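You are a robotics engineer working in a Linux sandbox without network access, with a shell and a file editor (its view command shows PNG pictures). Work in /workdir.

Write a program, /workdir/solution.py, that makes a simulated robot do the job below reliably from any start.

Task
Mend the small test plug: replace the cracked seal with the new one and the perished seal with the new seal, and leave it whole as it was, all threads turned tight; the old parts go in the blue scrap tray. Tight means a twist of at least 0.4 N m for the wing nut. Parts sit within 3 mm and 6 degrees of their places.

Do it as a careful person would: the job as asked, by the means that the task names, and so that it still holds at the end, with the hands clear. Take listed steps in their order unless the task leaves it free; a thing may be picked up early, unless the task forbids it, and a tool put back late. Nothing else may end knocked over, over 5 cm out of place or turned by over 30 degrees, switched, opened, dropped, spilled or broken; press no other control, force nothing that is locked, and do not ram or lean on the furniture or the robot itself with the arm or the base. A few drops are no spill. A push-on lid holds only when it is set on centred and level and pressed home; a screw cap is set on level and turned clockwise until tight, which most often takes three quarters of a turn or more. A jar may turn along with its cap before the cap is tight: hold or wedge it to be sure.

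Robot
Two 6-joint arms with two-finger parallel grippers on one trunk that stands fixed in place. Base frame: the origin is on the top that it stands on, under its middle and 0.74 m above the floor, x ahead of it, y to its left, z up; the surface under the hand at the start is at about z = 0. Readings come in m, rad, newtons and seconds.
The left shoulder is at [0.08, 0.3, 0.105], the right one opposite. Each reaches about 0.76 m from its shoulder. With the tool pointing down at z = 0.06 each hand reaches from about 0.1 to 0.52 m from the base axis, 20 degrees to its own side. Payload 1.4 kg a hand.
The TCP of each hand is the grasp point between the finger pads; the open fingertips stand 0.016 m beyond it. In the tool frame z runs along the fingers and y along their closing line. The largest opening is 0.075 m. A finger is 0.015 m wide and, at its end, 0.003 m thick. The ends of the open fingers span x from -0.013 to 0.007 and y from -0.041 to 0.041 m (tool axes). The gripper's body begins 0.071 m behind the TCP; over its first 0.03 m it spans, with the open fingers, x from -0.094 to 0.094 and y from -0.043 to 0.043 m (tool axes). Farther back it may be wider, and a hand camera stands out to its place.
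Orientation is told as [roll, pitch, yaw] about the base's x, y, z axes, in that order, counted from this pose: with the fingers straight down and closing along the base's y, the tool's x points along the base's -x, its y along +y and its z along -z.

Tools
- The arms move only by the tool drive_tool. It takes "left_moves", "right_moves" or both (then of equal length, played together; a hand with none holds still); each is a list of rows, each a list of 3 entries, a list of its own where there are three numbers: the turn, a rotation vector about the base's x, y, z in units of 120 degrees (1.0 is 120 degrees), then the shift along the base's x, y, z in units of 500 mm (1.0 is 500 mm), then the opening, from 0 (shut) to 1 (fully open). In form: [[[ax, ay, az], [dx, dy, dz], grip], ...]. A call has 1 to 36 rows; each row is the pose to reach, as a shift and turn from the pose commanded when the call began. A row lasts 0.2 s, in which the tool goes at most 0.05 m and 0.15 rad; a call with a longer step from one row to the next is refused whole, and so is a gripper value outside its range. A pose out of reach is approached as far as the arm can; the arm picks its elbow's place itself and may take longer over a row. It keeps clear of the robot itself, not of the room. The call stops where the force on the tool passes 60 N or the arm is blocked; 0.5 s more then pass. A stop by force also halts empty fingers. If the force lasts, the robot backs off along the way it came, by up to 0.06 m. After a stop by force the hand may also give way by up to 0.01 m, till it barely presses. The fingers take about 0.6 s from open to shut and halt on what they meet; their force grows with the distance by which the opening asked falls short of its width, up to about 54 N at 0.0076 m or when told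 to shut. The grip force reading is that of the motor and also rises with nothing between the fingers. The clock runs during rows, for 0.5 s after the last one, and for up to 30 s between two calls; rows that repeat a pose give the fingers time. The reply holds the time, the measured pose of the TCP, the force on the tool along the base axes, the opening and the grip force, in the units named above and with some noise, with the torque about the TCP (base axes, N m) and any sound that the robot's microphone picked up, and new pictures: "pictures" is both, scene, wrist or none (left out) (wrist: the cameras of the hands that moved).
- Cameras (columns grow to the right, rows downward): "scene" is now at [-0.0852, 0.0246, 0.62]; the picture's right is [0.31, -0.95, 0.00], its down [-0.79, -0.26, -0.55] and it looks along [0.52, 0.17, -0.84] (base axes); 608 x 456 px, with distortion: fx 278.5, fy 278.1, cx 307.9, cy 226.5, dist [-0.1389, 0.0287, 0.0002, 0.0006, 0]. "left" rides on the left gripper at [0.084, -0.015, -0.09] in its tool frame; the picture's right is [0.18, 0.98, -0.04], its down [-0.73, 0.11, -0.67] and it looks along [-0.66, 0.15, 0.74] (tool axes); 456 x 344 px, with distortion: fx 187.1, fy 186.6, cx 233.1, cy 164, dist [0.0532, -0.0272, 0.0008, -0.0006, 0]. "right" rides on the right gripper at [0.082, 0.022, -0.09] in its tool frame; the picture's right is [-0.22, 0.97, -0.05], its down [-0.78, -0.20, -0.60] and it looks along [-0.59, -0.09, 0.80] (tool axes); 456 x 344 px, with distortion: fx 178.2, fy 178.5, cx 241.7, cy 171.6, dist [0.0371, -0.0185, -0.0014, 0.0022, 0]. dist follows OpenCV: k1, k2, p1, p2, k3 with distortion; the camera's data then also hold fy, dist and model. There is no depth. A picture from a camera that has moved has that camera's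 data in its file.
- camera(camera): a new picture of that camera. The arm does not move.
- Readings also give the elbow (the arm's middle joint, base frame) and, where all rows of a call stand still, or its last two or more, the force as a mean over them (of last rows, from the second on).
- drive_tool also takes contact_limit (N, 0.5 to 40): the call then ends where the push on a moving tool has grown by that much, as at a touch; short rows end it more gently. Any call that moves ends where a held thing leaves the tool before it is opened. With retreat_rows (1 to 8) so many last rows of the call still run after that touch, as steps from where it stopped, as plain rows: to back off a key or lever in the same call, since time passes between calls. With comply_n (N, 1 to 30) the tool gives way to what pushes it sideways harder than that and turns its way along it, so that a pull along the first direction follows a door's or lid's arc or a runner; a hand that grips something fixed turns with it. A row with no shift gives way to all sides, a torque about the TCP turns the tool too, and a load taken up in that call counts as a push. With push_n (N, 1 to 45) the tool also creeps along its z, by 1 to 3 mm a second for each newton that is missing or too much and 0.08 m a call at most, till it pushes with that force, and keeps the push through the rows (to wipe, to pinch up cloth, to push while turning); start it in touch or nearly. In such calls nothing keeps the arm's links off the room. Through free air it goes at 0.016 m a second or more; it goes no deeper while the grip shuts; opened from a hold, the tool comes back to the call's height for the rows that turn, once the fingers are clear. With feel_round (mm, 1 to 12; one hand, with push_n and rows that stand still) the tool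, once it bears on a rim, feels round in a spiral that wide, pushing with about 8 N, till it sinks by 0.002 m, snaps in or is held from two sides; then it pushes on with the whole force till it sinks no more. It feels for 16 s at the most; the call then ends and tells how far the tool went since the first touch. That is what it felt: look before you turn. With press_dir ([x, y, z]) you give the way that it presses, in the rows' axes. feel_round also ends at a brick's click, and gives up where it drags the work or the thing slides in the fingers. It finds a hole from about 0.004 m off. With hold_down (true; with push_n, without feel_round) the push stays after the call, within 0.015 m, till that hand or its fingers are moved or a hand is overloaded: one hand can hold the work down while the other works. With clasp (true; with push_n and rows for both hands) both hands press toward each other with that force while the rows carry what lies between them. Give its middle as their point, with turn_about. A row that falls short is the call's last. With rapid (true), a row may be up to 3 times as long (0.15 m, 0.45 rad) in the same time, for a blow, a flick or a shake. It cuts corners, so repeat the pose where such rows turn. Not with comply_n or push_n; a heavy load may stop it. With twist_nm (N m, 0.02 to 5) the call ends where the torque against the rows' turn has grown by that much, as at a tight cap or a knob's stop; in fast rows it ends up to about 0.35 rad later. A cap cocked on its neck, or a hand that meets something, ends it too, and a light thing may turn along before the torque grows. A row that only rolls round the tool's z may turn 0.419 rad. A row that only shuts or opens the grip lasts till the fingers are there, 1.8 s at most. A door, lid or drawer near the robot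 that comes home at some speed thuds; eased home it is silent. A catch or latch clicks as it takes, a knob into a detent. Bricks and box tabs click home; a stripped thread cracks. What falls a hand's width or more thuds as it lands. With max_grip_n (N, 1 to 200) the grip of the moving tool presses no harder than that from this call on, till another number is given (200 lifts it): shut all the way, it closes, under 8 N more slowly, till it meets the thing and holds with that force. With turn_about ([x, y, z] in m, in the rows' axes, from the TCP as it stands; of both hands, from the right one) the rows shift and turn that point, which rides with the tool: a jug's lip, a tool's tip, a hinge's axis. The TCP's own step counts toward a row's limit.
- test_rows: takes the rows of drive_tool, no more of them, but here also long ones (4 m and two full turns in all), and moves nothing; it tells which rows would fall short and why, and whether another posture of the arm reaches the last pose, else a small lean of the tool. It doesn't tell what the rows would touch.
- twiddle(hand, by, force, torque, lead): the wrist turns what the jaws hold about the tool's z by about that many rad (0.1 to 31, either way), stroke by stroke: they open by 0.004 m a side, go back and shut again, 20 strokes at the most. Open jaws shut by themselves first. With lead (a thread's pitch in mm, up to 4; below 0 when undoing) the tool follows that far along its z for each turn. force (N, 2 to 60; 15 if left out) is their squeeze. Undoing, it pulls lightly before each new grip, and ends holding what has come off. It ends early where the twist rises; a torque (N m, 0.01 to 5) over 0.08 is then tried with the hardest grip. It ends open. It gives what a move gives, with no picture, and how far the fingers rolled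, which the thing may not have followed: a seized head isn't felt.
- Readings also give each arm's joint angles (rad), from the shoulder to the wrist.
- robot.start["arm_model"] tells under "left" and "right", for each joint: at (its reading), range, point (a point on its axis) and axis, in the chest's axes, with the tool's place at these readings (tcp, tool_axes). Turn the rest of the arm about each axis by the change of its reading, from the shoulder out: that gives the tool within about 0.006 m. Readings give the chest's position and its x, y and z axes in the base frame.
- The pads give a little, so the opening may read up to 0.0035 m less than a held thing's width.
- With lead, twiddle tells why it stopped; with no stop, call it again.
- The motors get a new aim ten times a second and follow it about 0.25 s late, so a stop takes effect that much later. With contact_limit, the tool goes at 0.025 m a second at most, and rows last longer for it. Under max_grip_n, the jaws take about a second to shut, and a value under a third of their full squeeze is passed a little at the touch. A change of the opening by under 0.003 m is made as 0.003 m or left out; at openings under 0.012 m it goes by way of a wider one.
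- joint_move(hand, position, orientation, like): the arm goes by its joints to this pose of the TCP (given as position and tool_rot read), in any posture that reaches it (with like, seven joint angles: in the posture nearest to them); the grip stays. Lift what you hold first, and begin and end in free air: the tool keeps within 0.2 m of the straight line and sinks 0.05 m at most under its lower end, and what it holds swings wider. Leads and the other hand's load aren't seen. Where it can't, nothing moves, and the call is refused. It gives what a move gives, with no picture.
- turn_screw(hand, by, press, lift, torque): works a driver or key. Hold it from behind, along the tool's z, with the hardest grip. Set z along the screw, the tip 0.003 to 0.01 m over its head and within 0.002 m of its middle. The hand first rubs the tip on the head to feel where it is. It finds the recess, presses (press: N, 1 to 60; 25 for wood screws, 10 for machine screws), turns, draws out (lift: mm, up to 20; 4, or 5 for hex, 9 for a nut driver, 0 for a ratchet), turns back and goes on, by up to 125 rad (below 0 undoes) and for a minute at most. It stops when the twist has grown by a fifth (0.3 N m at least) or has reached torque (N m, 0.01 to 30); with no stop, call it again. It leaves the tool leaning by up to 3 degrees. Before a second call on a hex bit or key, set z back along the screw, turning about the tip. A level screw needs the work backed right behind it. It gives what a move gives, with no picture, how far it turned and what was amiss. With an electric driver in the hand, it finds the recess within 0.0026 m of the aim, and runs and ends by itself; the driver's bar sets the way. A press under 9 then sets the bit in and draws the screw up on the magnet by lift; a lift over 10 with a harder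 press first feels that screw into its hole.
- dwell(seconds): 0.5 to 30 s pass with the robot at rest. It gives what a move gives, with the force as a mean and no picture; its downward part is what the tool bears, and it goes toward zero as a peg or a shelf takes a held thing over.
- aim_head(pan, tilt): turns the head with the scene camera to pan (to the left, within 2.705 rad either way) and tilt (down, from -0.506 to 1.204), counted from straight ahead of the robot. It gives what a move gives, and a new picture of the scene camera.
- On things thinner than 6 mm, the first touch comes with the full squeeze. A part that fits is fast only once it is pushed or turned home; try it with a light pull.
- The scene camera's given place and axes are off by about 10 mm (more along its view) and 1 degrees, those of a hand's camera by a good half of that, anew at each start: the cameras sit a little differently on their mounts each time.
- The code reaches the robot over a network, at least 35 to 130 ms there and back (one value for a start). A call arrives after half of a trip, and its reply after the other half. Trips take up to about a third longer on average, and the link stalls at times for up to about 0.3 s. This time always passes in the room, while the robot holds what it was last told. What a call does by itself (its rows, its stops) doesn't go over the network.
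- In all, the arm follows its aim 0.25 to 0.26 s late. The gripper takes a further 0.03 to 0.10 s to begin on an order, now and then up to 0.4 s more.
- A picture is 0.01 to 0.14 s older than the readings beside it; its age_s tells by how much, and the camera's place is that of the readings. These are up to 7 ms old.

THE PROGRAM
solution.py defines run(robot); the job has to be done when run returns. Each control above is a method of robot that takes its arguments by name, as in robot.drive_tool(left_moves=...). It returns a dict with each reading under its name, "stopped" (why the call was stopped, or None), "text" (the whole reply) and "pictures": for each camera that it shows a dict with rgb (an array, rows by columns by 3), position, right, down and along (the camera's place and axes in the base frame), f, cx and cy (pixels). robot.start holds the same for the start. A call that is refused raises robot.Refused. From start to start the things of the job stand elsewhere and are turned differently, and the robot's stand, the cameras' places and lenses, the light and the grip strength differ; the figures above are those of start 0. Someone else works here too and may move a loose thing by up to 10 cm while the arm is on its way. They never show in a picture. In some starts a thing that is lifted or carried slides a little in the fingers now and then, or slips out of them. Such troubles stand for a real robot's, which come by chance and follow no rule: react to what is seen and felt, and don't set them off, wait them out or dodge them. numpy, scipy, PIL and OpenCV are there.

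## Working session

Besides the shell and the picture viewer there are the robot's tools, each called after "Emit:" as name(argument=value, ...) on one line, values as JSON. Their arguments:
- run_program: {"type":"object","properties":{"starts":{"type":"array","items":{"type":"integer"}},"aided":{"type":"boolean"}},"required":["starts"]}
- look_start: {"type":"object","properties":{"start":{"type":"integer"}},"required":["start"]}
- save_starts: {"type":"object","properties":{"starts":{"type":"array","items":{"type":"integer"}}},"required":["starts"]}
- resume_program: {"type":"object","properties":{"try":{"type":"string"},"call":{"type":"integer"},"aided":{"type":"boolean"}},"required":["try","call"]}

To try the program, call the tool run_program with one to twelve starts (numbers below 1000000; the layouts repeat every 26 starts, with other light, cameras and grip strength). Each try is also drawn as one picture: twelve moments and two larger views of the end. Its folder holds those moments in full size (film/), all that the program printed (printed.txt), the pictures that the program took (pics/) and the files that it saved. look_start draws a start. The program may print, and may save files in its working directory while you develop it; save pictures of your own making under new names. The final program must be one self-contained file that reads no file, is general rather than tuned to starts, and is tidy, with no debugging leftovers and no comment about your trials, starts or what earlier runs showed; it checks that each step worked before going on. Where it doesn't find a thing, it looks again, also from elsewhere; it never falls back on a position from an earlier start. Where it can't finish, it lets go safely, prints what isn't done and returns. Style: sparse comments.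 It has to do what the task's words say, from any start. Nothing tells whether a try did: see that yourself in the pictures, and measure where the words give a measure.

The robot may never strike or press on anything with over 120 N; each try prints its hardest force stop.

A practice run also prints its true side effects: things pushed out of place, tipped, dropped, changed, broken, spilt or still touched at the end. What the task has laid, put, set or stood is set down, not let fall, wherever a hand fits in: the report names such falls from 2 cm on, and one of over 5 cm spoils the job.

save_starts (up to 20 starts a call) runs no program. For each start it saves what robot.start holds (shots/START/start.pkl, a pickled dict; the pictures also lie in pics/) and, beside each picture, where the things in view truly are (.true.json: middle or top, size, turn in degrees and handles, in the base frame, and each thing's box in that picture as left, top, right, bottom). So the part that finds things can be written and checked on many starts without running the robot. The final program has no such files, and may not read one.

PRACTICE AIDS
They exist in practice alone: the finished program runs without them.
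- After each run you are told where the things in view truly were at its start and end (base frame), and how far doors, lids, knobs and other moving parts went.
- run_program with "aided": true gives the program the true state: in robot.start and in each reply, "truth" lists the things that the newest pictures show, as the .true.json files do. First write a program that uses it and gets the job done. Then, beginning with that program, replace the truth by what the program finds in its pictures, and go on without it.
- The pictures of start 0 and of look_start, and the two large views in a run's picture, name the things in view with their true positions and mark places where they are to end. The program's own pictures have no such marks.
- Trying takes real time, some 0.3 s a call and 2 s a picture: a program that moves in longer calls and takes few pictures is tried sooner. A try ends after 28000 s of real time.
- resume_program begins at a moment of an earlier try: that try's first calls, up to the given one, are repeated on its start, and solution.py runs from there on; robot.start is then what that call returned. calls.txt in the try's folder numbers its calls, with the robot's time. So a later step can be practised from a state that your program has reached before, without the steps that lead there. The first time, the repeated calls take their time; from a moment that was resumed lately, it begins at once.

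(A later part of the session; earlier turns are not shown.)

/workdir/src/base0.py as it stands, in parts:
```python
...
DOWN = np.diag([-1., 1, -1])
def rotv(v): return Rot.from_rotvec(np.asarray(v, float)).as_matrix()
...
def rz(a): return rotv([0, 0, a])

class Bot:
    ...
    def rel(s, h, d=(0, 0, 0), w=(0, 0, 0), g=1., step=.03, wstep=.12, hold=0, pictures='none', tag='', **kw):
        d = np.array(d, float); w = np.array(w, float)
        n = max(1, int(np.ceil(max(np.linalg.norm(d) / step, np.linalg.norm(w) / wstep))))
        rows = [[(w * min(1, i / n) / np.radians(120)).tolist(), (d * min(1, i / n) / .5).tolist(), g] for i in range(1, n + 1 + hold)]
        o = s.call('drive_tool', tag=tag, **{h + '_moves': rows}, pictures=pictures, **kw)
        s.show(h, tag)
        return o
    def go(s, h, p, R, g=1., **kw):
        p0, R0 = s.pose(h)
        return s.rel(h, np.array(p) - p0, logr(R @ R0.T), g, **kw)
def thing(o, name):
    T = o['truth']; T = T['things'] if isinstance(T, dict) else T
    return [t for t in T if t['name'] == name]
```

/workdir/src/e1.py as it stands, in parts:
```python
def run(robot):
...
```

```bash
cd /workdir; ls runs/003_start0 runs/003_start0/*/ | head -80; cut -c1-400 runs/003_start0/printed.txt | head -50; cat > tools/ld.py <<'E'
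import pickle,glob,numpy as np,cv2
def load(run):
    d=glob.glob(f'/workdir/runs/{run}*')[0] if not run.startswith('/') else run
    L=[]
    with open(d+'/log.pkl','rb') as f:
        while True:
            try: L.append(pickle.load(f))
            except (EOFError,pickle.UnpicklingError): break
    return L
def mosaic(ims,n,path,scale=1):
    ims=[cv2.resize(i,None,fx=scale,fy=scale,interpolation=cv2.INTER_CUBIC) if scale!=1 else i for i in ims]
    H=max(i.shape[0] for i in ims);W=max(i.shape[1] for i in ims)
    ims=[np.pad(i if i.ndim==3 else np.dstack([i]*3),((0,H-i.shape[0]),(0,W-i.shape[1]),(0,0))) for i in ims]
    while len(ims)%n: ims.append(np.zeros_like(ims[0]))
    cv2.imwrite(path,np.vstack([np.hstack(ims[i:i+n]) for i in range(0,len(ims),n)])[:,:,::-1])
def label(im,t):
    im=np.ascontiguousarray(im).copy()
    cv2.putText(im,str(t),(3,14),cv2.FONT_HERSHEY_SIMPLEX,.45,(0,0,0),3);cv2.putText(im,str(t),(3,14),cv2.FONT_HERSHEY_SIMPLEX,.45,(0,255,0),1);return im
E
cd tools; python3 -c "
from ld import *
L=load('003')
ims=[label(o['pictures']['left']['rgb'],i) for i,(n,k,o,t) in enumerate(L) if 'left' in o.get('pictures',{})]
mosaic(ims,4,'../view/a.png')
"
```

```text
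runs/003_start0:
calls.txt
film
film.png
log.pkl
pics
printed.txt
solution.py

runs/003_start0/film/:
00_0s.png
01_1s.png
02_7s.png
03_10s.png
04_13s.png
05_16s.png
06_23s.png
07_26s.png
08_31s.png
09_32s.png
10_33s.png
11_33s.png

runs/003_start0/pics/:
000_left.json
000_left.png
000_right.json
000_right.png
000_scene.json
000_scene.png
001_left.json
001_left.png
001_scene.json
001_scene.png
002_left.json
002_left.png
003_left.json
003_left.png
004_left.json
004_left.png
005_left.json
005_left.png
006_left.json
006_left.png
009_left.json
009_left.png
009_scene.json
009_scene.png
011_left.json
011_left.png
011_scene.json
011_scene.png
013_left.json
013_left.png
013_scene.json
013_scene.png
015_left.json
015_left.png
015_scene.json
015_scene.png
017_left.json
017_left.png
017_scene.json
017_scene.png
019_left.json
019_left.png
019_scene.json
019_scene.png
021_left.json
021_left.png
021_scene.json
021_scene.png
022_left.json
022_left.png
022_scene.json
022_scene.png
023_left.json
023_left.png
023_scene.json
023_scene.png
[{'name': 'new seal', 'centre': [0.264, 0.053, 0.007], 'corners': [[0.246, 0.071, 0.013], [0.248, 0.034, 0.013], [0.28, 0.033, 0.013], [0.283, 0.071, 0.013]], 'top_z': 0.013}, {'name': 'yellow spacer', 'centre': [0.318, 0.148, 0.082], 'size': [0.051, 0.051, 0.011], 'yaw': -139.0, 'tilt': 0, 'foot_top_z': [0.076, 0.087]}, {'name': 'new seal', 'centre': [0.204, 0.156, 0.007], 'corners': [[0.198, 0.1
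['Refused', 'start']
1  t 1.4 [0.331, 0.2991, 0.1894] [-0.005, -0.246, 0.004] F [1.9, 0.4, 1.7] T [0.03, 0.04, 0.01] gap 0.0749 0.1 q [0.0, -0.031, 0.0, 1.585, 1.344, 1.567, 0.003] None
t: 1.4
left_position: [0.331, 0.2991, 0.1894]
left_tool_rot: [-0.005, -0.246, 0.004]
left_ft_force: [1.9, 0.4, 1.7]
left_torque: [0.03, 0.04, 0.01]
left_finger_gap: 0.0749
left_finger_force: 0.1
left_joint angles: [0.0, -0.031, 0.0, 1.585, 1.344, 1.567, 0.003]
left_elbow: [0.0718, 0.3, 0.3692]
right_position: [0.3045, -0.2962, 0.1766]
right_tool_rot: [0.01, -0.475, -0.007]
right_ft_force: [0.2, -0.3, 1.3]
right_torque: [0.03, -0.03, -0.04]
right_finger_gap: 0.0749
right_finger_force: 0.1
right_joint angles: [0.01, -0.354, 0.0, 1.934, 1.087, 1.569, 0.017]
right_elbow: [-0.012, -0.301, 0.3532]
left joints allow a turn about the tool's z of: [2.094, -2.094]
chest position: [-0.0002, 0.0001, 0.105]
chest axes: [[1.0, 0.0, 0.0], [0.0, 1.0, 0.0], [0.0, 0.0, 1.0]]
head pan, tilt: [0.318, 0.988]
2 grip t 2.5 [0.3298, 0.2992, 0.1891] [-0.005, -0.248, 0.004] F [0.4, 0.1, 0.6] T [-0.01, 0.01, -0.01] gap 0.0562 0.0 q [0.0, -0.038, 0.0, 1.593, 1.34, 1.567, 0.003] None
3 grip t 3.6 [0.3294, 0.2994, 0.189] [-0.005, -0.246, 0.004] F [-0.7, -0.3, -0.5] T [-0.01, 0.0, 0.04] gap 0.0378 0.1 q [0.0, -0.038, 0.0, 1.593, 1.342, 1.566, 0.003] None
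4 grip t 4.8 [0.3299, 0.2991, 0.1891] [-0.005, -0.248, 0.002] F [0.0, 0.2, 0.7] T [0.04, 0.03, -0.01] gap 0.0191 0.1 q [0.0, -0.038, 0.0, 1.593, 1.34, 1.567, 0.003] None
5 grip t 5.9 [0.3295, 0.2994, 0.1891] [-0.005, -0.246, 0.004] F [0.3, 0.0, -1.0] T [0.02, 0.0, 0.04] gap 0.0 42.0 q [0.0, -0.038, 0.0, 1.593, 1.34, 1.566, 0.002] None
6 grip t 7.1 [0.3299, 0.2992, 0.1893] [-0.005, -0.246, 0.002] F [-0.5, 0.1, -1.0] T [0.0, -0.03, 0.0] gap 0.0749 0.2 q [0.0, -0.038, 0.0, 1.592, 1.34, 1.566, 0.002] None
7  t 9.0 [0.3179, 0.1493, 0.1858] [0.001, -0.159, -0.527] F [-1.1, 1.2, -0.7] T [0.0, -0.02, 0.02] gap 0.0749 0.0 q [0.529, 0.152, 0.0, 1.403, 1.428, 1.573, 0.002] None
8 view t 9.8 [0.3182, 0.1481, 0.1853] [0.004, -0.15, -0.531] F [-0.7, 0.2, -1.3] T [0.0, -0.01, -0.02] gap 0.0749 0.1 q [0.534, 0.164, 0.0, 1.391, 1.436, 1.574, 0.002] None
9  t 11.9 [0.3183, 0.1475, 0.184] [-0.103, -0.096, 0.261] F [-1.0, 0.2, -1.6] T [0.0, -0.04, -0.01] gap 0.0749 0.1 q [0.429, 0.127, 0.0, 1.447, 1.428, 1.552, 0.688] None
10 view t 12.7 [0.3174, 0.1476, 0.1844] [-0.11, -0.105, 0.272] F [0.6, -1.1, -0.5] T [-0.02, 0.03, 0.0] gap 0.0749 0.1 q [0.431, 0.113, 0.0, 1.461, 1.417, 1.555, 0.7] None
11  t 14.8 [0.3194, 0.1475, 0.1861] [-0.152, -0.002, 1.039] F [0.9, 0.3, 0.7] T [-0.02, -0.05, -0.01] gap 0.0749 0.1 q [0.375, 0.007, 0.0, 1.587, 1.398, 1.55, 1.415] None
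12 view t 15.6 [0.3167, 0.1475, 0.185] [-0.15, 0.0, 1.039] F [0.0, 0.8, -2.5] T [-0.01, -0.08, -0.04] gap 0.0749 0.0 q [0.375, -0.002, 0.0, 1.599, 1.398, 1.546, 1.417] None
13  t 19.1 [0.3177, 0.1487, 0.1849] [-0.005, -0.154, -0.522] F [-2.7, 1.2, -2.3] T [-0.05, -0.03, 0.03] gap 0.0749 0.0 q [0.527, 0.157, 0.0, 1.4, 1.429, 1.567, 0.007] None
14 view t 20.0 [0.3181, 0.1483, 0.1853] [-0.005, -0.154, -0.532] F [-1.1, 0.6, -0.3] T [0.0, -0.03, 0.0] gap 0.0749 0.1 q [0.529, 0.159, 0.0, 1.396, 1.433, 1.566, -0.003] None
15  t 22.0 [0.3186, 0.1472, 0.184] [0.112, -0.094, -1.34] F [1.6, 0.4, 0.5] T [0.0, 0.01, 0.02] gap 0.0749 0.0 q [0.642, 0.122, 0.0, 1.452, 1.422, 1.597, -0.695] None
16 view t 22.9 [0.3181, 0.1488, 0.1845] [0.108, -0.101, -1.34] F [0.7, -0.5, 0.6] T [0.06, 0.01, 0.0] gap 0.0749 0.1 q [0.634, 0.117, 0.0, 1.456, 1.422, 1.588, -0.703] None
17  t 25.0 [0.3181, 0.1494, 0.1854] [0.148, -0.005, -2.101] F [1.0, -1.7, 1.9] T [0.03, -0.02, 0.03] gap 0.0749 0.1 q [0.684, 0.002, 0.0, 1.593, 1.4, 1.588, -1.419] None
18 view t 25.8 [0.3174, 0.148, 0.1854] [0.148, -0.005, -2.105] F [0.2, 0.4, -0.1] T [0.01, 0.0, -0.02] gap 0.0749 0.0 q [0.689, 0.002, 0.0, 1.592, 1.4, 1.588, -1.417] None
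t: 25.8
left_position: [0.3174, 0.148, 0.1854]
left_tool_rot: [0.148, -0.005, -2.105]
left_ft_force: [0.2, 0.4, -0.1]
left_torque: [0.01, 0.0, -0.02]
left_finger_gap: 0.0749
left_finger_force: 0.0
left_joint angles: [0.689, 0.002, 0.0, 1.592, 1.4, 1.588, -1.417]
left_elbow: [0.0759, 0.287, 0.3692]
```

View /workdir/view/a.png

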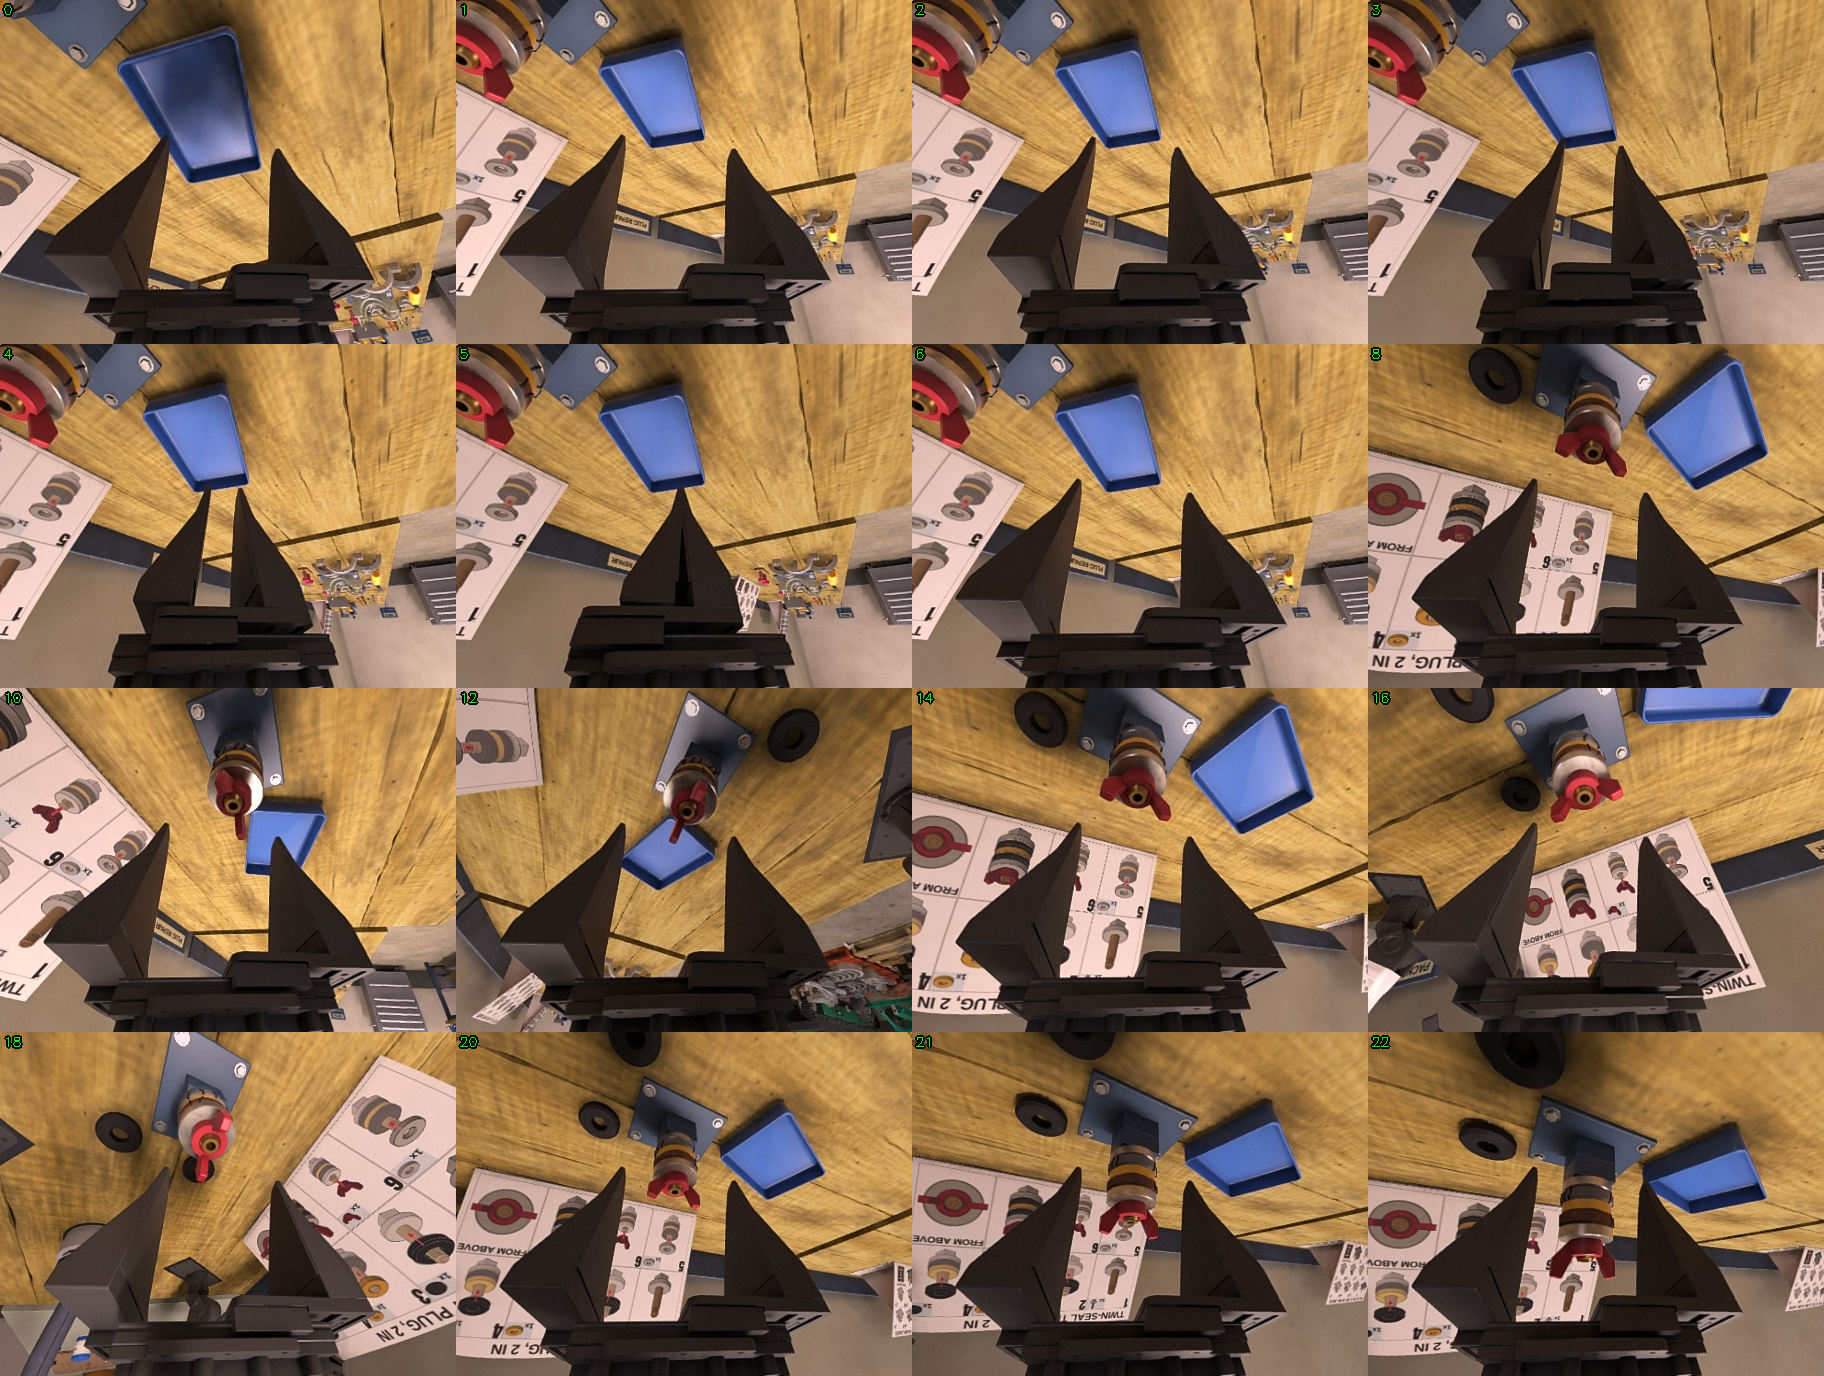

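View /workdir/runs/003_start0/film.png

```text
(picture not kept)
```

```bash
cd /workdir/tools; python3 -c "
from ld import *
L=load('003')
g=lambda i:L[i][2]['pictures']['left']['rgb']
ims=[g(22)[90:260,140:300][::-1,::-1],g(8)[0:170,140:300][::-1,::-1],g(10)[0:170,150:310][::-1,::-1],g(16)[0:170,140:300][::-1,::-1],g(18)[0:170,140:300][::-1,::-1],g(1)[0:170,0:160][::-1,::-1]]
mosaic(ims,3,'../view/a.png',3.5)
"
```

```text
(no output)
```

View /workdir/view/a.png

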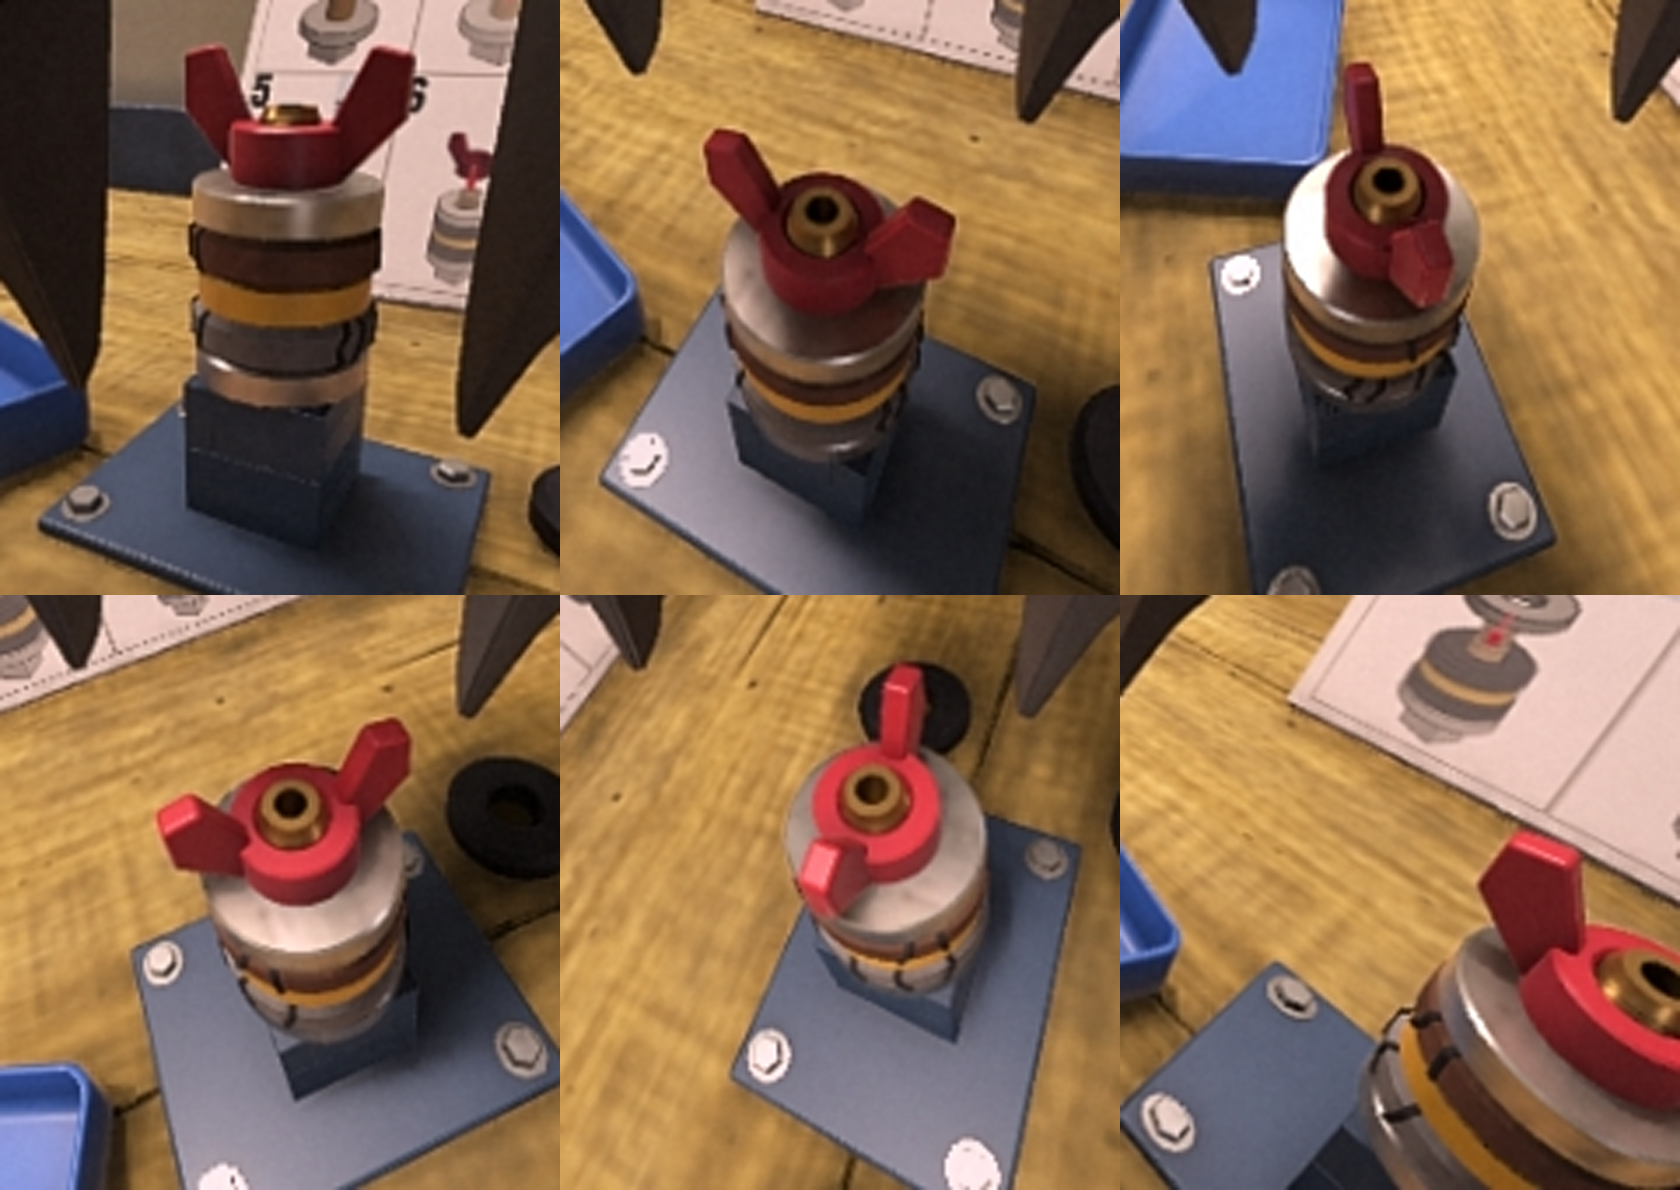

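```bash
cd /workdir; cat > src/e2.py <<'E'
def run(robot):
    b = Bot(robot); h = 'left'
    rng = np.random.default_rng(1)
    c = np.array(thing(robot.start, 'wing nut')[0]['centre'])
    def ori(p, tilt, side, roll):
        az = np.arctan2(p[1] - .3, p[0] - .06)
        return rz(az) @ rotv([side, -tilt, 0]) @ rz(roll) @ DOWN
    p = [.3, .28, .19]
    b.go(h, p, ori(p, .15, 0, 0), pictures='wrist')
    for g in (.66, .33, 0.03, 1):
        b.rel(h, g=g, pictures='wrist', tag='grip')
    roll = 0
    for i in range(16):
        p = [rng.uniform(.2, .32), rng.uniform(.04, .2), rng.uniform(.185, .21)]
        roll = np.clip(roll + rng.uniform(-1.2, 1.2), -1.8, 1.8)
        b.go(h, p, ori(p, rng.uniform(.25, .4), rng.uniform(-.15, .15), roll), pictures='wrist')
    p = [.25, .2, .19]; b.go(h, p, ori(p, .1, 0, 0), pictures='wrist'); roll = 0
    for i in range(16):
        p = [rng.uniform(.22, .38), rng.uniform(.16, .25), rng.uniform(.065, .13)]
        roll = np.clip(roll + rng.uniform(-.8, .8), -1.2, .4)
        b.go(h, p, ori(p, rng.uniform(.0, .15), rng.uniform(-.1, .1), roll), pictures='wrist')
    p = [.3, .16, .11]; b.go(h, p, ori(p, 0, 0, 0), pictures='wrist')
    az = np.arctan2(p[1] - .3, p[0] - .06)
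    for d in np.eye(3):
        for sg in (1, 1, -1, -1, -1, 1):
            b.rel(h, rz(az) @ d * .004 * sg, pictures='wrist', tag='small')
E
cat src/base0.py src/e2.py > solution.py
```

```text
(no output)
```

Emit:
run_program(starts=[1,7,12,22], aided=true)

```text
start 1: the program ran to its end; ended at 86 s after 57 calls; force stops 0; side effects: none; picture: runs/004_start1/film.png
truly, at the start (base frame, m): new seal middle [0.213, 0.065, 0.007]; yellow spacer middle [0.351, -0.013, 0.082], turned -85.0 degrees; new seal middle [0.264, -0.287, 0.007]; pressure plate middle [0.351, -0.013, 0.106], turned -85.0 degrees; wing nut middle [0.351, -0.013, 0.128], turned -85.0 degrees; cracked seal middle [0.351, -0.013, 0.07]; perished seal middle [0.351, -0.013, 0.094]; blue scrap tray inside top [0.286, 0.266, 0.004], turned -42.0 degrees; blue scrap tray middle [0.286, 0.266, 0.016], turned -42.0 degrees; test plug body middle [0.351, -0.013, 0.081], turned -85.0 degrees; leaflet middle [0.602, 0.013, 0.13], turned -104.0 degrees
truly, at the end (base frame, m): new seal middle [0.213, 0.065, 0.007]; yellow spacer middle [0.351, -0.013, 0.082], turned -85.0 degrees; new seal middle [0.264, -0.287, 0.007]; pressure plate middle [0.351, -0.013, 0.106], turned -85.0 degrees; wing nut middle [0.351, -0.013, 0.128], turned -85.0 degrees; cracked seal middle [0.351, -0.013, 0.07]; perished seal middle [0.351, -0.013, 0.094]; blue scrap tray inside top [0.286, 0.266, 0.004], turned -42.0 degrees; blue scrap tray middle [0.286, 0.266, 0.016], turned -42.0 degrees; test plug body middle [0.351, -0.013, 0.081], turned -85.0 degrees; leaflet middle [0.602, 0.013, 0.13], turned -104.0 degrees
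1 0.2 q [0.531, 0.201, 0.0, 1.67, 1.276, 1.576, 0.007] None
44 small t 74.2 [0.297, 0.1616, 0.1092] [0.005, 0.007, -0.524] F [0.6, -0.1, 0.8] T [0.01, -0.01, 0.01] gap 0.0751 0.1 q [0.531, 0.183, 0.0, 1.688, 1.278, 1.576, 0.007] None
45 small t 75.1 [0.2989, 0.1604, 0.1097] [0.005, 0.002, -0.524] F [-1.1, 0.0, -0.2] T [0.03, -0.01, 0.0] gap 0.0751 0.0 q [0.531, 0.188, 0.0, 1.681, 1.276, 1.576, 0.007] None
46 small t 75.9 [0.3011, 0.1623, 0.1099] [0.005, 0.0, -0.527] F [0.5, 0.6, -0.2] T [-0.02, 0.02, 0.03] gap 0.0751 0.0 q [0.522, 0.19, 0.0, 1.677, 1.274, 1.576, -0.005] None
47 small t 76.8 [0.3035, 0.1663, 0.1097] [0.005, 0.002, -0.525] F [-0.5, -0.5, -0.1] T [-0.02, -0.01, 0.01] gap 0.0751 0.0 q [0.508, 0.19, 0.0, 1.677, 1.274, 1.576, -0.017] None
48 small t 77.6 [0.3023, 0.1641, 0.1095] [0.005, 0.002, -0.525] F [-1.4, 1.2, -0.8] T [-0.02, 0.01, 0.05] gap 0.0751 0.1 q [0.517, 0.192, 0.0, 1.677, 1.276, 1.576, -0.01] None
49 small t 78.4 [0.2999, 0.1598, 0.1098] [0.005, 0.0, -0.529] F [0.9, 0.4, 0.0] T [-0.04, -0.04, -0.01] gap 0.0751 0.0 q [0.532, 0.19, 0.0, 1.676, 1.276, 1.576, 0.002] None
50 small t 79.4 [0.2979, 0.1556, 0.1101] [0.005, -0.002, -0.529] F [0.5, 0.5, 0.7] T [-0.03, 0.01, -0.05] gap 0.0751 0.0 q [0.546, 0.192, 0.0, 1.674, 1.274, 1.576, 0.017] None
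51 small t 80.2 [0.2992, 0.1582, 0.1097] [0.005, 0.002, -0.527] F [-0.6, 0.5, 0.0] T [0.0, -0.05, 0.0] gap 0.0751 0.1 q [0.538, 0.192, 0.0, 1.676, 1.276, 1.576, 0.009] None
52 small t 81.2 [0.2999, 0.1578, 0.1126] [0.005, -0.001, -0.527] F [-0.4, 0.2, -0.6] T [0.0, 0.01, 0.02] gap 0.0751 0.0 q [0.538, 0.192, 0.0, 1.663, 1.285, 1.576, 0.009] None
53 small t 82.0 [0.3002, 0.1581, 0.116] [0.005, -0.001, -0.527] F [-0.8, -0.3, -1.8] T [0.0, 0.0, 0.04] gap 0.0751 0.0 q [0.536, 0.192, 0.0, 1.649, 1.299, 1.576, 0.009] None
54 small t 82.9 [0.3006, 0.1583, 0.1151] [0.005, -0.001, -0.526] F [0.5, -0.4, 0.5] T [0.03, 0.02, 0.02] gap 0.0751 0.1 q [0.534, 0.192, 0.0, 1.653, 1.293, 1.576, 0.009] None
55 small t 83.8 [0.2994, 0.1583, 0.1109] [0.005, 0.0, -0.529] F [1.9, -1.3, 0.6] T [0.02, 0.04, -0.01] gap 0.0751 0.0 q [0.538, 0.192, 0.0, 1.67, 1.279, 1.576, 0.007] None
56 small t 84.6 [0.3002, 0.1586, 0.1075] [0.005, 0.0, -0.527] F [0.0, -0.8, -0.3] T [-0.01, 0.01, 0.02] gap 0.0751 0.0 q [0.534, 0.194, 0.0, 1.682, 1.265, 1.576, 0.007] None
57 small t 85.5 [0.3002, 0.1589, 0.1087] [0.005, 0.0, -0.527] F [-0.6, 0.0, -0.7] T [0.02, 0.03, 0.0] gap 0.0751 0.1 q [0.534, 0.194, 0.0, 1.677, 1.272, 1.576, 0.007] None

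start 7: the program ran to its end; ended at 81 s after 57 calls; force stops 0; side effects: none; picture: runs/004_start7/film.png
truly, at the start (base frame, m): new seal middle [0.291, -0.065, -0.004]; yellow spacer middle [0.382, -0.048, 0.063], turned -84.0 degrees; new seal middle [0.51, -0.302, -0.004]; pressure plate middle [0.382, -0.048, 0.084], turned -84.0 degrees; wing nut middle [0.382, -0.048, 0.104], turned -84.0 degrees; cracked seal middle [0.382, -0.047, 0.053]; perished seal middle [0.382, -0.047, 0.074]; blue scrap tray inside top [0.317, 0.249, -0.006], turned -51.0 degrees; blue scrap tray middle [0.317, 0.249, 0.004], turned -51.0 degrees; test plug body middle [0.382, -0.048, 0.063], turned -84.0 degrees; leaflet middle [0.657, -0.091, 0.129], turned -91.0 degrees
truly, at the end (base frame, m): new seal middle [0.291, -0.065, -0.004]; yellow spacer middle [0.382, -0.048, 0.063], turned -84.0 degrees; new seal middle [0.51, -0.302, -0.004]; pressure plate middle [0.382, -0.048, 0.084], turned -84.0 degrees; wing nut middle [0.382, -0.048, 0.104], turned -84.0 degrees; cracked seal middle [0.382, -0.047, 0.053]; perished seal middle [0.382, -0.047, 0.074]; blue scrap tray inside top [0.317, 0.249, -0.006], turned -51.0 degrees; blue scrap tray middle [0.317, 0.249, 0.004], turned -51.0 degrees; test plug body middle [0.382, -0.048, 0.063], turned -84.0 degrees; leaflet middle [0.657, -0.091, 0.129], turned -91.0 degrees
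.02, 0.0, 0.0] gap 0.075 0.1 q [0.527, 0.204, 0.0, 1.67, 1.276, 1.58, 0.007] None
44 small t 70.3 [0.2979, 0.1622, 0.108] [0.009, 0.009, -0.522] F [0.2, -0.3, 1.3] T [0.0, 0.0, -0.03] gap 0.075 0.1 q [0.529, 0.188, 0.0, 1.686, 1.276, 1.58, 0.007] None
45 small t 71.1 [0.3003, 0.1612, 0.1096] [0.009, 0.004, -0.523] F [-1.8, -0.5, -1.5] T [0.01, -0.04, 0.0] gap 0.075 0.1 q [0.529, 0.192, 0.0, 1.676, 1.278, 1.58, 0.005] None
46 small t 71.9 [0.3022, 0.1629, 0.1096] [0.009, 0.002, -0.527] F [-0.7, 1.6, -0.6] T [0.04, 0.0, -0.03] gap 0.075 0.0 q [0.522, 0.192, 0.0, 1.676, 1.274, 1.58, -0.005] None
47 small t 72.7 [0.304, 0.1672, 0.1097] [0.011, 0.002, -0.525] F [-0.5, 0.1, 0.3] T [0.02, 0.01, 0.05] gap 0.075 0.0 q [0.506, 0.192, 0.0, 1.676, 1.276, 1.581, -0.017] None
48 small t 73.5 [0.3033, 0.1658, 0.1094] [0.011, 0.002, -0.527] F [-1.1, 0.5, 0.5] T [-0.02, 0.01, -0.01] gap 0.075 0.0 q [0.511, 0.192, 0.0, 1.676, 1.276, 1.581, -0.014] None
49 small t 74.3 [0.3013, 0.1617, 0.1096] [0.009, 0.002, -0.529] F [0.9, -0.1, 0.5] T [0.02, 0.02, -0.01] gap 0.075 0.0 q [0.527, 0.192, 0.0, 1.676, 1.276, 1.58, -0.003] None
50 small t 75.1 [0.2991, 0.1586, 0.1099] [0.008, 0.001, -0.527] F [2.2, 0.3, 1.4] T [0.0, -0.01, -0.02] gap 0.075 0.0 q [0.538, 0.192, 0.0, 1.676, 1.276, 1.58, 0.01] None
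51 small t 75.9 [0.3001, 0.1602, 0.1096] [0.008, 0.001, -0.527] F [-0.9, 0.6, -0.2] T [0.02, 0.03, 0.03] gap 0.075 0.1 q [0.532, 0.192, 0.0, 1.676, 1.276, 1.58, 0.005] None
52 small t 76.7 [0.2994, 0.1609, 0.1113] [0.009, 0.005, -0.526] F [-2.3, 1.1, -1.0] T [0.0, 0.03, -0.01] gap 0.075 0.0 q [0.531, 0.192, 0.0, 1.669, 1.286, 1.58, 0.005] None
53 small t 77.5 [0.2999, 0.1612, 0.1163] [0.009, 0.005, -0.526] F [-0.5, 0.7, -0.9] T [-0.03, -0.02, 0.02] gap 0.075 0.0 q [0.529, 0.192, 0.0, 1.651, 1.306, 1.58, 0.005] None
54 small t 78.3 [0.3002, 0.1605, 0.1139] [0.009, 0.004, -0.526] F [-0.4, -0.1, 0.7] T [0.03, -0.02, 0.01] gap 0.075 0.0 q [0.531, 0.192, 0.0, 1.658, 1.295, 1.58, 0.005] None
55 small t 79.0 [0.2997, 0.16, 0.1111] [0.009, 0.004, -0.527] F [0.8, 0.0, 0.5] T [0.04, 0.0, 0.0] gap 0.075 0.0 q [0.534, 0.192, 0.0, 1.67, 1.283, 1.58, 0.005] None
56 small t 79.8 [0.2998, 0.1608, 0.1071] [0.009, 0.004, -0.526] F [-0.5, 0.0, 0.9] T [0.0, -0.02, 0.03] gap 0.075 0.1 q [0.531, 0.192, 0.0, 1.684, 1.267, 1.58, 0.005] None
57 small t 80.6 [0.299, 0.1614, 0.1087] [0.009, 0.007, -0.526] F [-0.5, 0.9, -0.7] T [-0.01, 0.0, -0.01] gap 0.075 0.1 q [0.531, 0.192, 0.0, 1.681, 1.276, 1.58, 0.005] None

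start 12: the program ran to its end; ended at 84 s after 57 calls; force stops 0; side effects: none; picture: runs/004_start12/film.png
truly, at the start (base frame, m): new seal middle [0.445, -0.213, -0.003]; yellow spacer middle [0.366, -0.055, 0.07], turned -83.0 degrees; new seal middle [0.233, -0.048, -0.003]; pressure plate middle [0.366, -0.055, 0.093], turned -83.0 degrees; wing nut middle [0.366, -0.055, 0.115], turned -83.0 degrees; cracked seal middle [0.366, -0.055, 0.059]; perished seal middle [0.366, -0.055, 0.082]; blue scrap tray inside top [0.346, 0.21, -0.005], turned -59.0 degrees; blue scrap tray middle [0.346, 0.21, 0.006], turned -59.0 degrees; test plug body middle [0.366, -0.055, 0.069], turned -83.0 degrees; leaflet middle [0.651, -0.055, 0.126], turned -90.0 degrees
truly, at the end (base frame, m): new seal middle [0.445, -0.213, -0.003]; yellow spacer middle [0.366, -0.055, 0.07], turned -83.0 degrees; new seal middle [0.233, -0.048, -0.003]; pressure plate middle [0.366, -0.055, 0.093], turned -83.0 degrees; wing nut middle [0.366, -0.055, 0.115], turned -83.0 degrees; cracked seal middle [0.366, -0.055, 0.059]; perished seal middle [0.366, -0.055, 0.082]; blue scrap tray inside top [0.346, 0.21, -0.005], turned -59.0 degrees; blue scrap tray middle [0.346, 0.21, 0.006], turned -59.0 degrees; test plug body middle [0.366, -0.055, 0.069], turned -83.0 degrees; leaflet middle [0.651, -0.055, 0.126], turned -90.0 degrees
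, 0.02, 0.0] gap 0.075 0.1 q [0.532, 0.195, 0.0, 1.672, 1.272, 1.58, 0.009] None
44 small t 72.7 [0.2975, 0.1616, 0.109] [0.009, 0.003, -0.523] F [2.6, -1.2, -0.1] T [0.0, 0.01, 0.01] gap 0.075 0.1 q [0.532, 0.182, 0.0, 1.691, 1.271, 1.58, 0.009] None
45 small t 73.6 [0.2985, 0.1606, 0.1098] [0.009, 0.001, -0.525] F [-2.2, 0.6, -1.2] T [-0.03, -0.05, -0.02] gap 0.075 0.1 q [0.534, 0.185, 0.0, 1.682, 1.274, 1.58, 0.009] None
46 small t 74.4 [0.3015, 0.163, 0.11] [0.009, -0.002, -0.524] F [-1.1, -0.4, -0.3] T [0.02, -0.02, 0.03] gap 0.075 0.0 q [0.522, 0.188, 0.0, 1.677, 1.274, 1.58, -0.002] None
47 small t 75.3 [0.3037, 0.1659, 0.1101] [0.009, -0.002, -0.524] F [1.1, -1.2, -0.1] T [-0.01, -0.01, 0.0] gap 0.075 0.0 q [0.511, 0.188, 0.0, 1.677, 1.272, 1.58, -0.012] None
48 small t 76.1 [0.3027, 0.1643, 0.1102] [0.009, -0.002, -0.524] F [-0.1, 0.3, 0.3] T [-0.02, -0.02, -0.01] gap 0.075 0.2 q [0.517, 0.19, 0.0, 1.676, 1.274, 1.58, -0.007] None
49 small t 76.9 [0.3005, 0.1603, 0.11] [0.009, -0.002, -0.525] F [-1.0, 0.9, -0.1] T [-0.01, 0.0, -0.02] gap 0.075 0.1 q [0.531, 0.19, 0.0, 1.676, 1.274, 1.58, 0.005] None
50 small t 77.8 [0.2985, 0.1571, 0.11] [0.009, -0.002, -0.525] F [0.0, -0.3, -0.4] T [-0.05, -0.02, -0.01] gap 0.075 0.0 q [0.543, 0.19, 0.0, 1.676, 1.274, 1.58, 0.017] None
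51 small t 78.6 [0.2998, 0.159, 0.1099] [0.009, -0.002, -0.525] F [-0.2, -0.2, -0.9] T [-0.01, -0.03, 0.02] gap 0.075 0.1 q [0.536, 0.19, 0.0, 1.676, 1.274, 1.58, 0.009] None
52 small t 79.4 [0.2994, 0.1587, 0.1133] [0.009, 0.0, -0.527] F [-1.0, 0.3, 0.2] T [-0.02, -0.01, -0.01] gap 0.075 0.0 q [0.538, 0.19, 0.0, 1.663, 1.288, 1.58, 0.01] None
53 small t 80.3 [0.2992, 0.1591, 0.1172] [0.009, 0.0, -0.527] F [-1.5, 1.1, -1.6] T [0.0, -0.02, -0.02] gap 0.075 0.0 q [0.536, 0.19, 0.0, 1.648, 1.306, 1.58, 0.01] None
54 small t 81.1 [0.3, 0.1584, 0.1161] [0.009, -0.002, -0.527] F [-0.1, 0.6, 1.7] T [0.01, 0.02, 0.0] gap 0.075 0.0 q [0.536, 0.19, 0.0, 1.651, 1.299, 1.58, 0.01] None
55 small t 81.9 [0.2986, 0.1593, 0.1111] [0.009, 0.002, -0.525] F [1.4, 0.1, 0.5] T [-0.01, 0.04, -0.01] gap 0.075 0.1 q [0.536, 0.188, 0.0, 1.674, 1.281, 1.58, 0.01] None
56 small t 82.7 [0.2985, 0.1592, 0.1074] [0.009, 0.002, -0.527] F [0.9, -0.7, -0.1] T [0.0, 0.01, -0.02] gap 0.075 0.0 q [0.536, 0.19, 0.0, 1.688, 1.265, 1.58, 0.01] None
57 small t 83.5 [0.2985, 0.1594, 0.1092] [0.009, 0.003, -0.527] F [-0.1, 0.0, -1.0] T [-0.01, -0.02, -0.01] gap 0.075 0.0 q [0.536, 0.19, 0.0, 1.681, 1.276, 1.58, 0.01] None

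start 22: the program ran to its end; ended at 83 s after 57 calls; force stops 0; side effects: none; picture: runs/004_start22/film.png
truly, at the start (base frame, m): new seal middle [0.288, -0.132, 0.0]; yellow spacer middle [0.388, -0.072, 0.068], turned -85.0 degrees; new seal middle [0.488, -0.142, 0.0]; pressure plate middle [0.388, -0.072, 0.089], turned -85.0 degrees; wing nut middle [0.388, -0.072, 0.109], turned -85.0 degrees; cracked seal middle [0.389, -0.072, 0.057]; perished seal middle [0.389, -0.072, 0.078]; blue scrap tray inside top [0.275, 0.121, -0.001], turned -84.0 degrees; test plug body middle [0.388, -0.072, 0.067], turned -85.0 degrees; blue scrap tray middle [0.275, 0.121, 0.01], turned -84.0 degrees; leaflet middle [0.61, 0.073, 0.121], turned -86.0 degrees
truly, at the end (base frame, m): new seal middle [0.288, -0.132, 0.0]; yellow spacer middle [0.388, -0.072, 0.068], turned -85.0 degrees; new seal middle [0.488, -0.142, 0.0]; pressure plate middle [0.388, -0.072, 0.089], turned -85.0 degrees; wing nut middle [0.388, -0.072, 0.109], turned -85.0 degrees; cracked seal middle [0.389, -0.072, 0.057]; perished seal middle [0.389, -0.072, 0.078]; blue scrap tray inside top [0.275, 0.121, -0.001], turned -84.0 degrees; blue scrap tray middle [0.275, 0.121, 0.01], turned -84.0 degrees; test plug body middle [0.388, -0.072, 0.067], turned -85.0 degrees; leaflet middle [0.61, 0.073, 0.121], turned -86.0 degrees
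, -0.518] F [0.7, -0.5, 0.5] T [-0.01, -0.01, 0.0] gap 0.075 0.2 q [0.524, 0.201, 0.0, 1.679, 1.265, 1.58, 0.005] None
44 small t 72.1 [0.2988, 0.1637, 0.1064] [0.009, 0.005, -0.518] F [0.5, -0.3, -0.1] T [0.02, 0.0, -0.02] gap 0.075 0.0 q [0.524, 0.185, 0.0, 1.696, 1.265, 1.58, 0.005] None
45 small t 72.9 [0.2999, 0.1618, 0.1076] [0.009, 0.0, -0.52] F [-0.7, 1.1, -0.9] T [-0.01, 0.01, -0.03] gap 0.075 0.1 q [0.527, 0.187, 0.0, 1.689, 1.265, 1.58, 0.007] None
46 small t 73.7 [0.3015, 0.164, 0.1076] [0.009, 0.0, -0.52] F [-0.8, -0.2, -0.6] T [0.0, 0.02, 0.02] gap 0.075 0.1 q [0.518, 0.19, 0.0, 1.686, 1.265, 1.58, -0.002] None
47 small t 74.5 [0.304, 0.1681, 0.1075] [0.009, 0.002, -0.518] F [-2.5, 0.6, -1.3] T [0.01, -0.03, 0.04] gap 0.075 0.0 q [0.504, 0.19, 0.0, 1.686, 1.267, 1.58, -0.016] None
48 small t 75.3 [0.303, 0.1663, 0.1077] [0.009, 0.002, -0.52] F [-0.9, 0.7, -0.6] T [0.01, -0.03, 0.0] gap 0.075 0.1 q [0.51, 0.19, 0.0, 1.686, 1.267, 1.58, -0.01] None
49 small t 76.1 [0.3008, 0.1626, 0.1079] [0.009, 0.0, -0.524] F [0.7, 1.1, 0.7] T [0.03, 0.01, -0.01] gap 0.075 0.1 q [0.524, 0.19, 0.0, 1.686, 1.267, 1.58, 0.0] None
50 small t 76.9 [0.2984, 0.1584, 0.1079] [0.009, 0.0, -0.524] F [0.4, 0.8, -0.7] T [0.01, -0.01, -0.03] gap 0.075 0.1 q [0.539, 0.19, 0.0, 1.686, 1.267, 1.58, 0.016] None
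51 small t 77.7 [0.2995, 0.1598, 0.1075] [0.009, 0.0, -0.522] F [0.6, 0.2, 0.0] T [0.01, 0.05, 0.02] gap 0.075 0.0 q [0.532, 0.19, 0.0, 1.686, 1.265, 1.58, 0.012] None
52 small t 78.5 [0.2992, 0.1609, 0.1099] [0.009, 0.004, -0.52] F [-1.8, 0.6, -0.2] T [-0.02, 0.02, -0.02] gap 0.075 0.0 q [0.531, 0.19, 0.0, 1.677, 1.278, 1.58, 0.01] None
53 small t 79.3 [0.3007, 0.1609, 0.1148] [0.008, 0.0, -0.518] F [-1.2, 0.5, -1.6] T [0.02, -0.04, 0.02] gap 0.075 0.1 q [0.527, 0.19, 0.0, 1.656, 1.295, 1.58, 0.009] None
54 small t 80.1 [0.3014, 0.1601, 0.1142] [0.009, -0.005, -0.52] F [0.7, -0.3, -0.5] T [0.03, 0.0, 0.0] gap 0.075 0.0 q [0.529, 0.19, 0.0, 1.658, 1.288, 1.58, 0.009] None
55 small t 81.0 [0.3001, 0.1606, 0.1101] [0.009, 0.0, -0.52] F [-1.4, -0.5, 0.3] T [-0.01, 0.01, 0.03] gap 0.075 0.1 q [0.529, 0.19, 0.0, 1.676, 1.276, 1.58, 0.009] None
56 small t 81.8 [0.2998, 0.1606, 0.1055] [0.009, 0.0, -0.52] F [0.7, -0.5, 0.5] T [0.0, 0.0, -0.01] gap 0.075 0.0 q [0.529, 0.19, 0.0, 1.695, 1.257, 1.58, 0.009] None
57 small t 82.6 [0.2999, 0.1603, 0.1075] [0.009, 0.0, -0.522] F [-1.2, 0.0, -0.7] T [-0.01, 0.04, 0.0] gap 0.075 0.0 q [0.531, 0.19, 0.0, 1.686, 1.265, 1.58, 0.01] None
```

```bash
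ls -la --time-style=full-iso /workdir/runs
```

```text
total 28
drwxr-xr-x 7 agent agent 4096 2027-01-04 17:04:34.042214777 +0000 .
drwxr-xr-x 9 agent agent 4096 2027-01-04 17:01:40.606208438 +0000 ..
drwxr-xr-x 4 agent agent 4096 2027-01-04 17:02:17.694209794 +0000 003_start0
drwxr-xr-x 4 agent agent 4096 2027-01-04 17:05:57.530217829 +0000 004_start1
drwxr-xr-x 4 agent agent 4096 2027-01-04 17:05:57.042217811 +0000 004_start12
drwxr-xr-x 4 agent agent 4096 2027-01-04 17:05:59.930217916 +0000 004_start22
drwxr-xr-x 4 agent agent 4096 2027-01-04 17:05:55.226217745 +0000 004_start7
```

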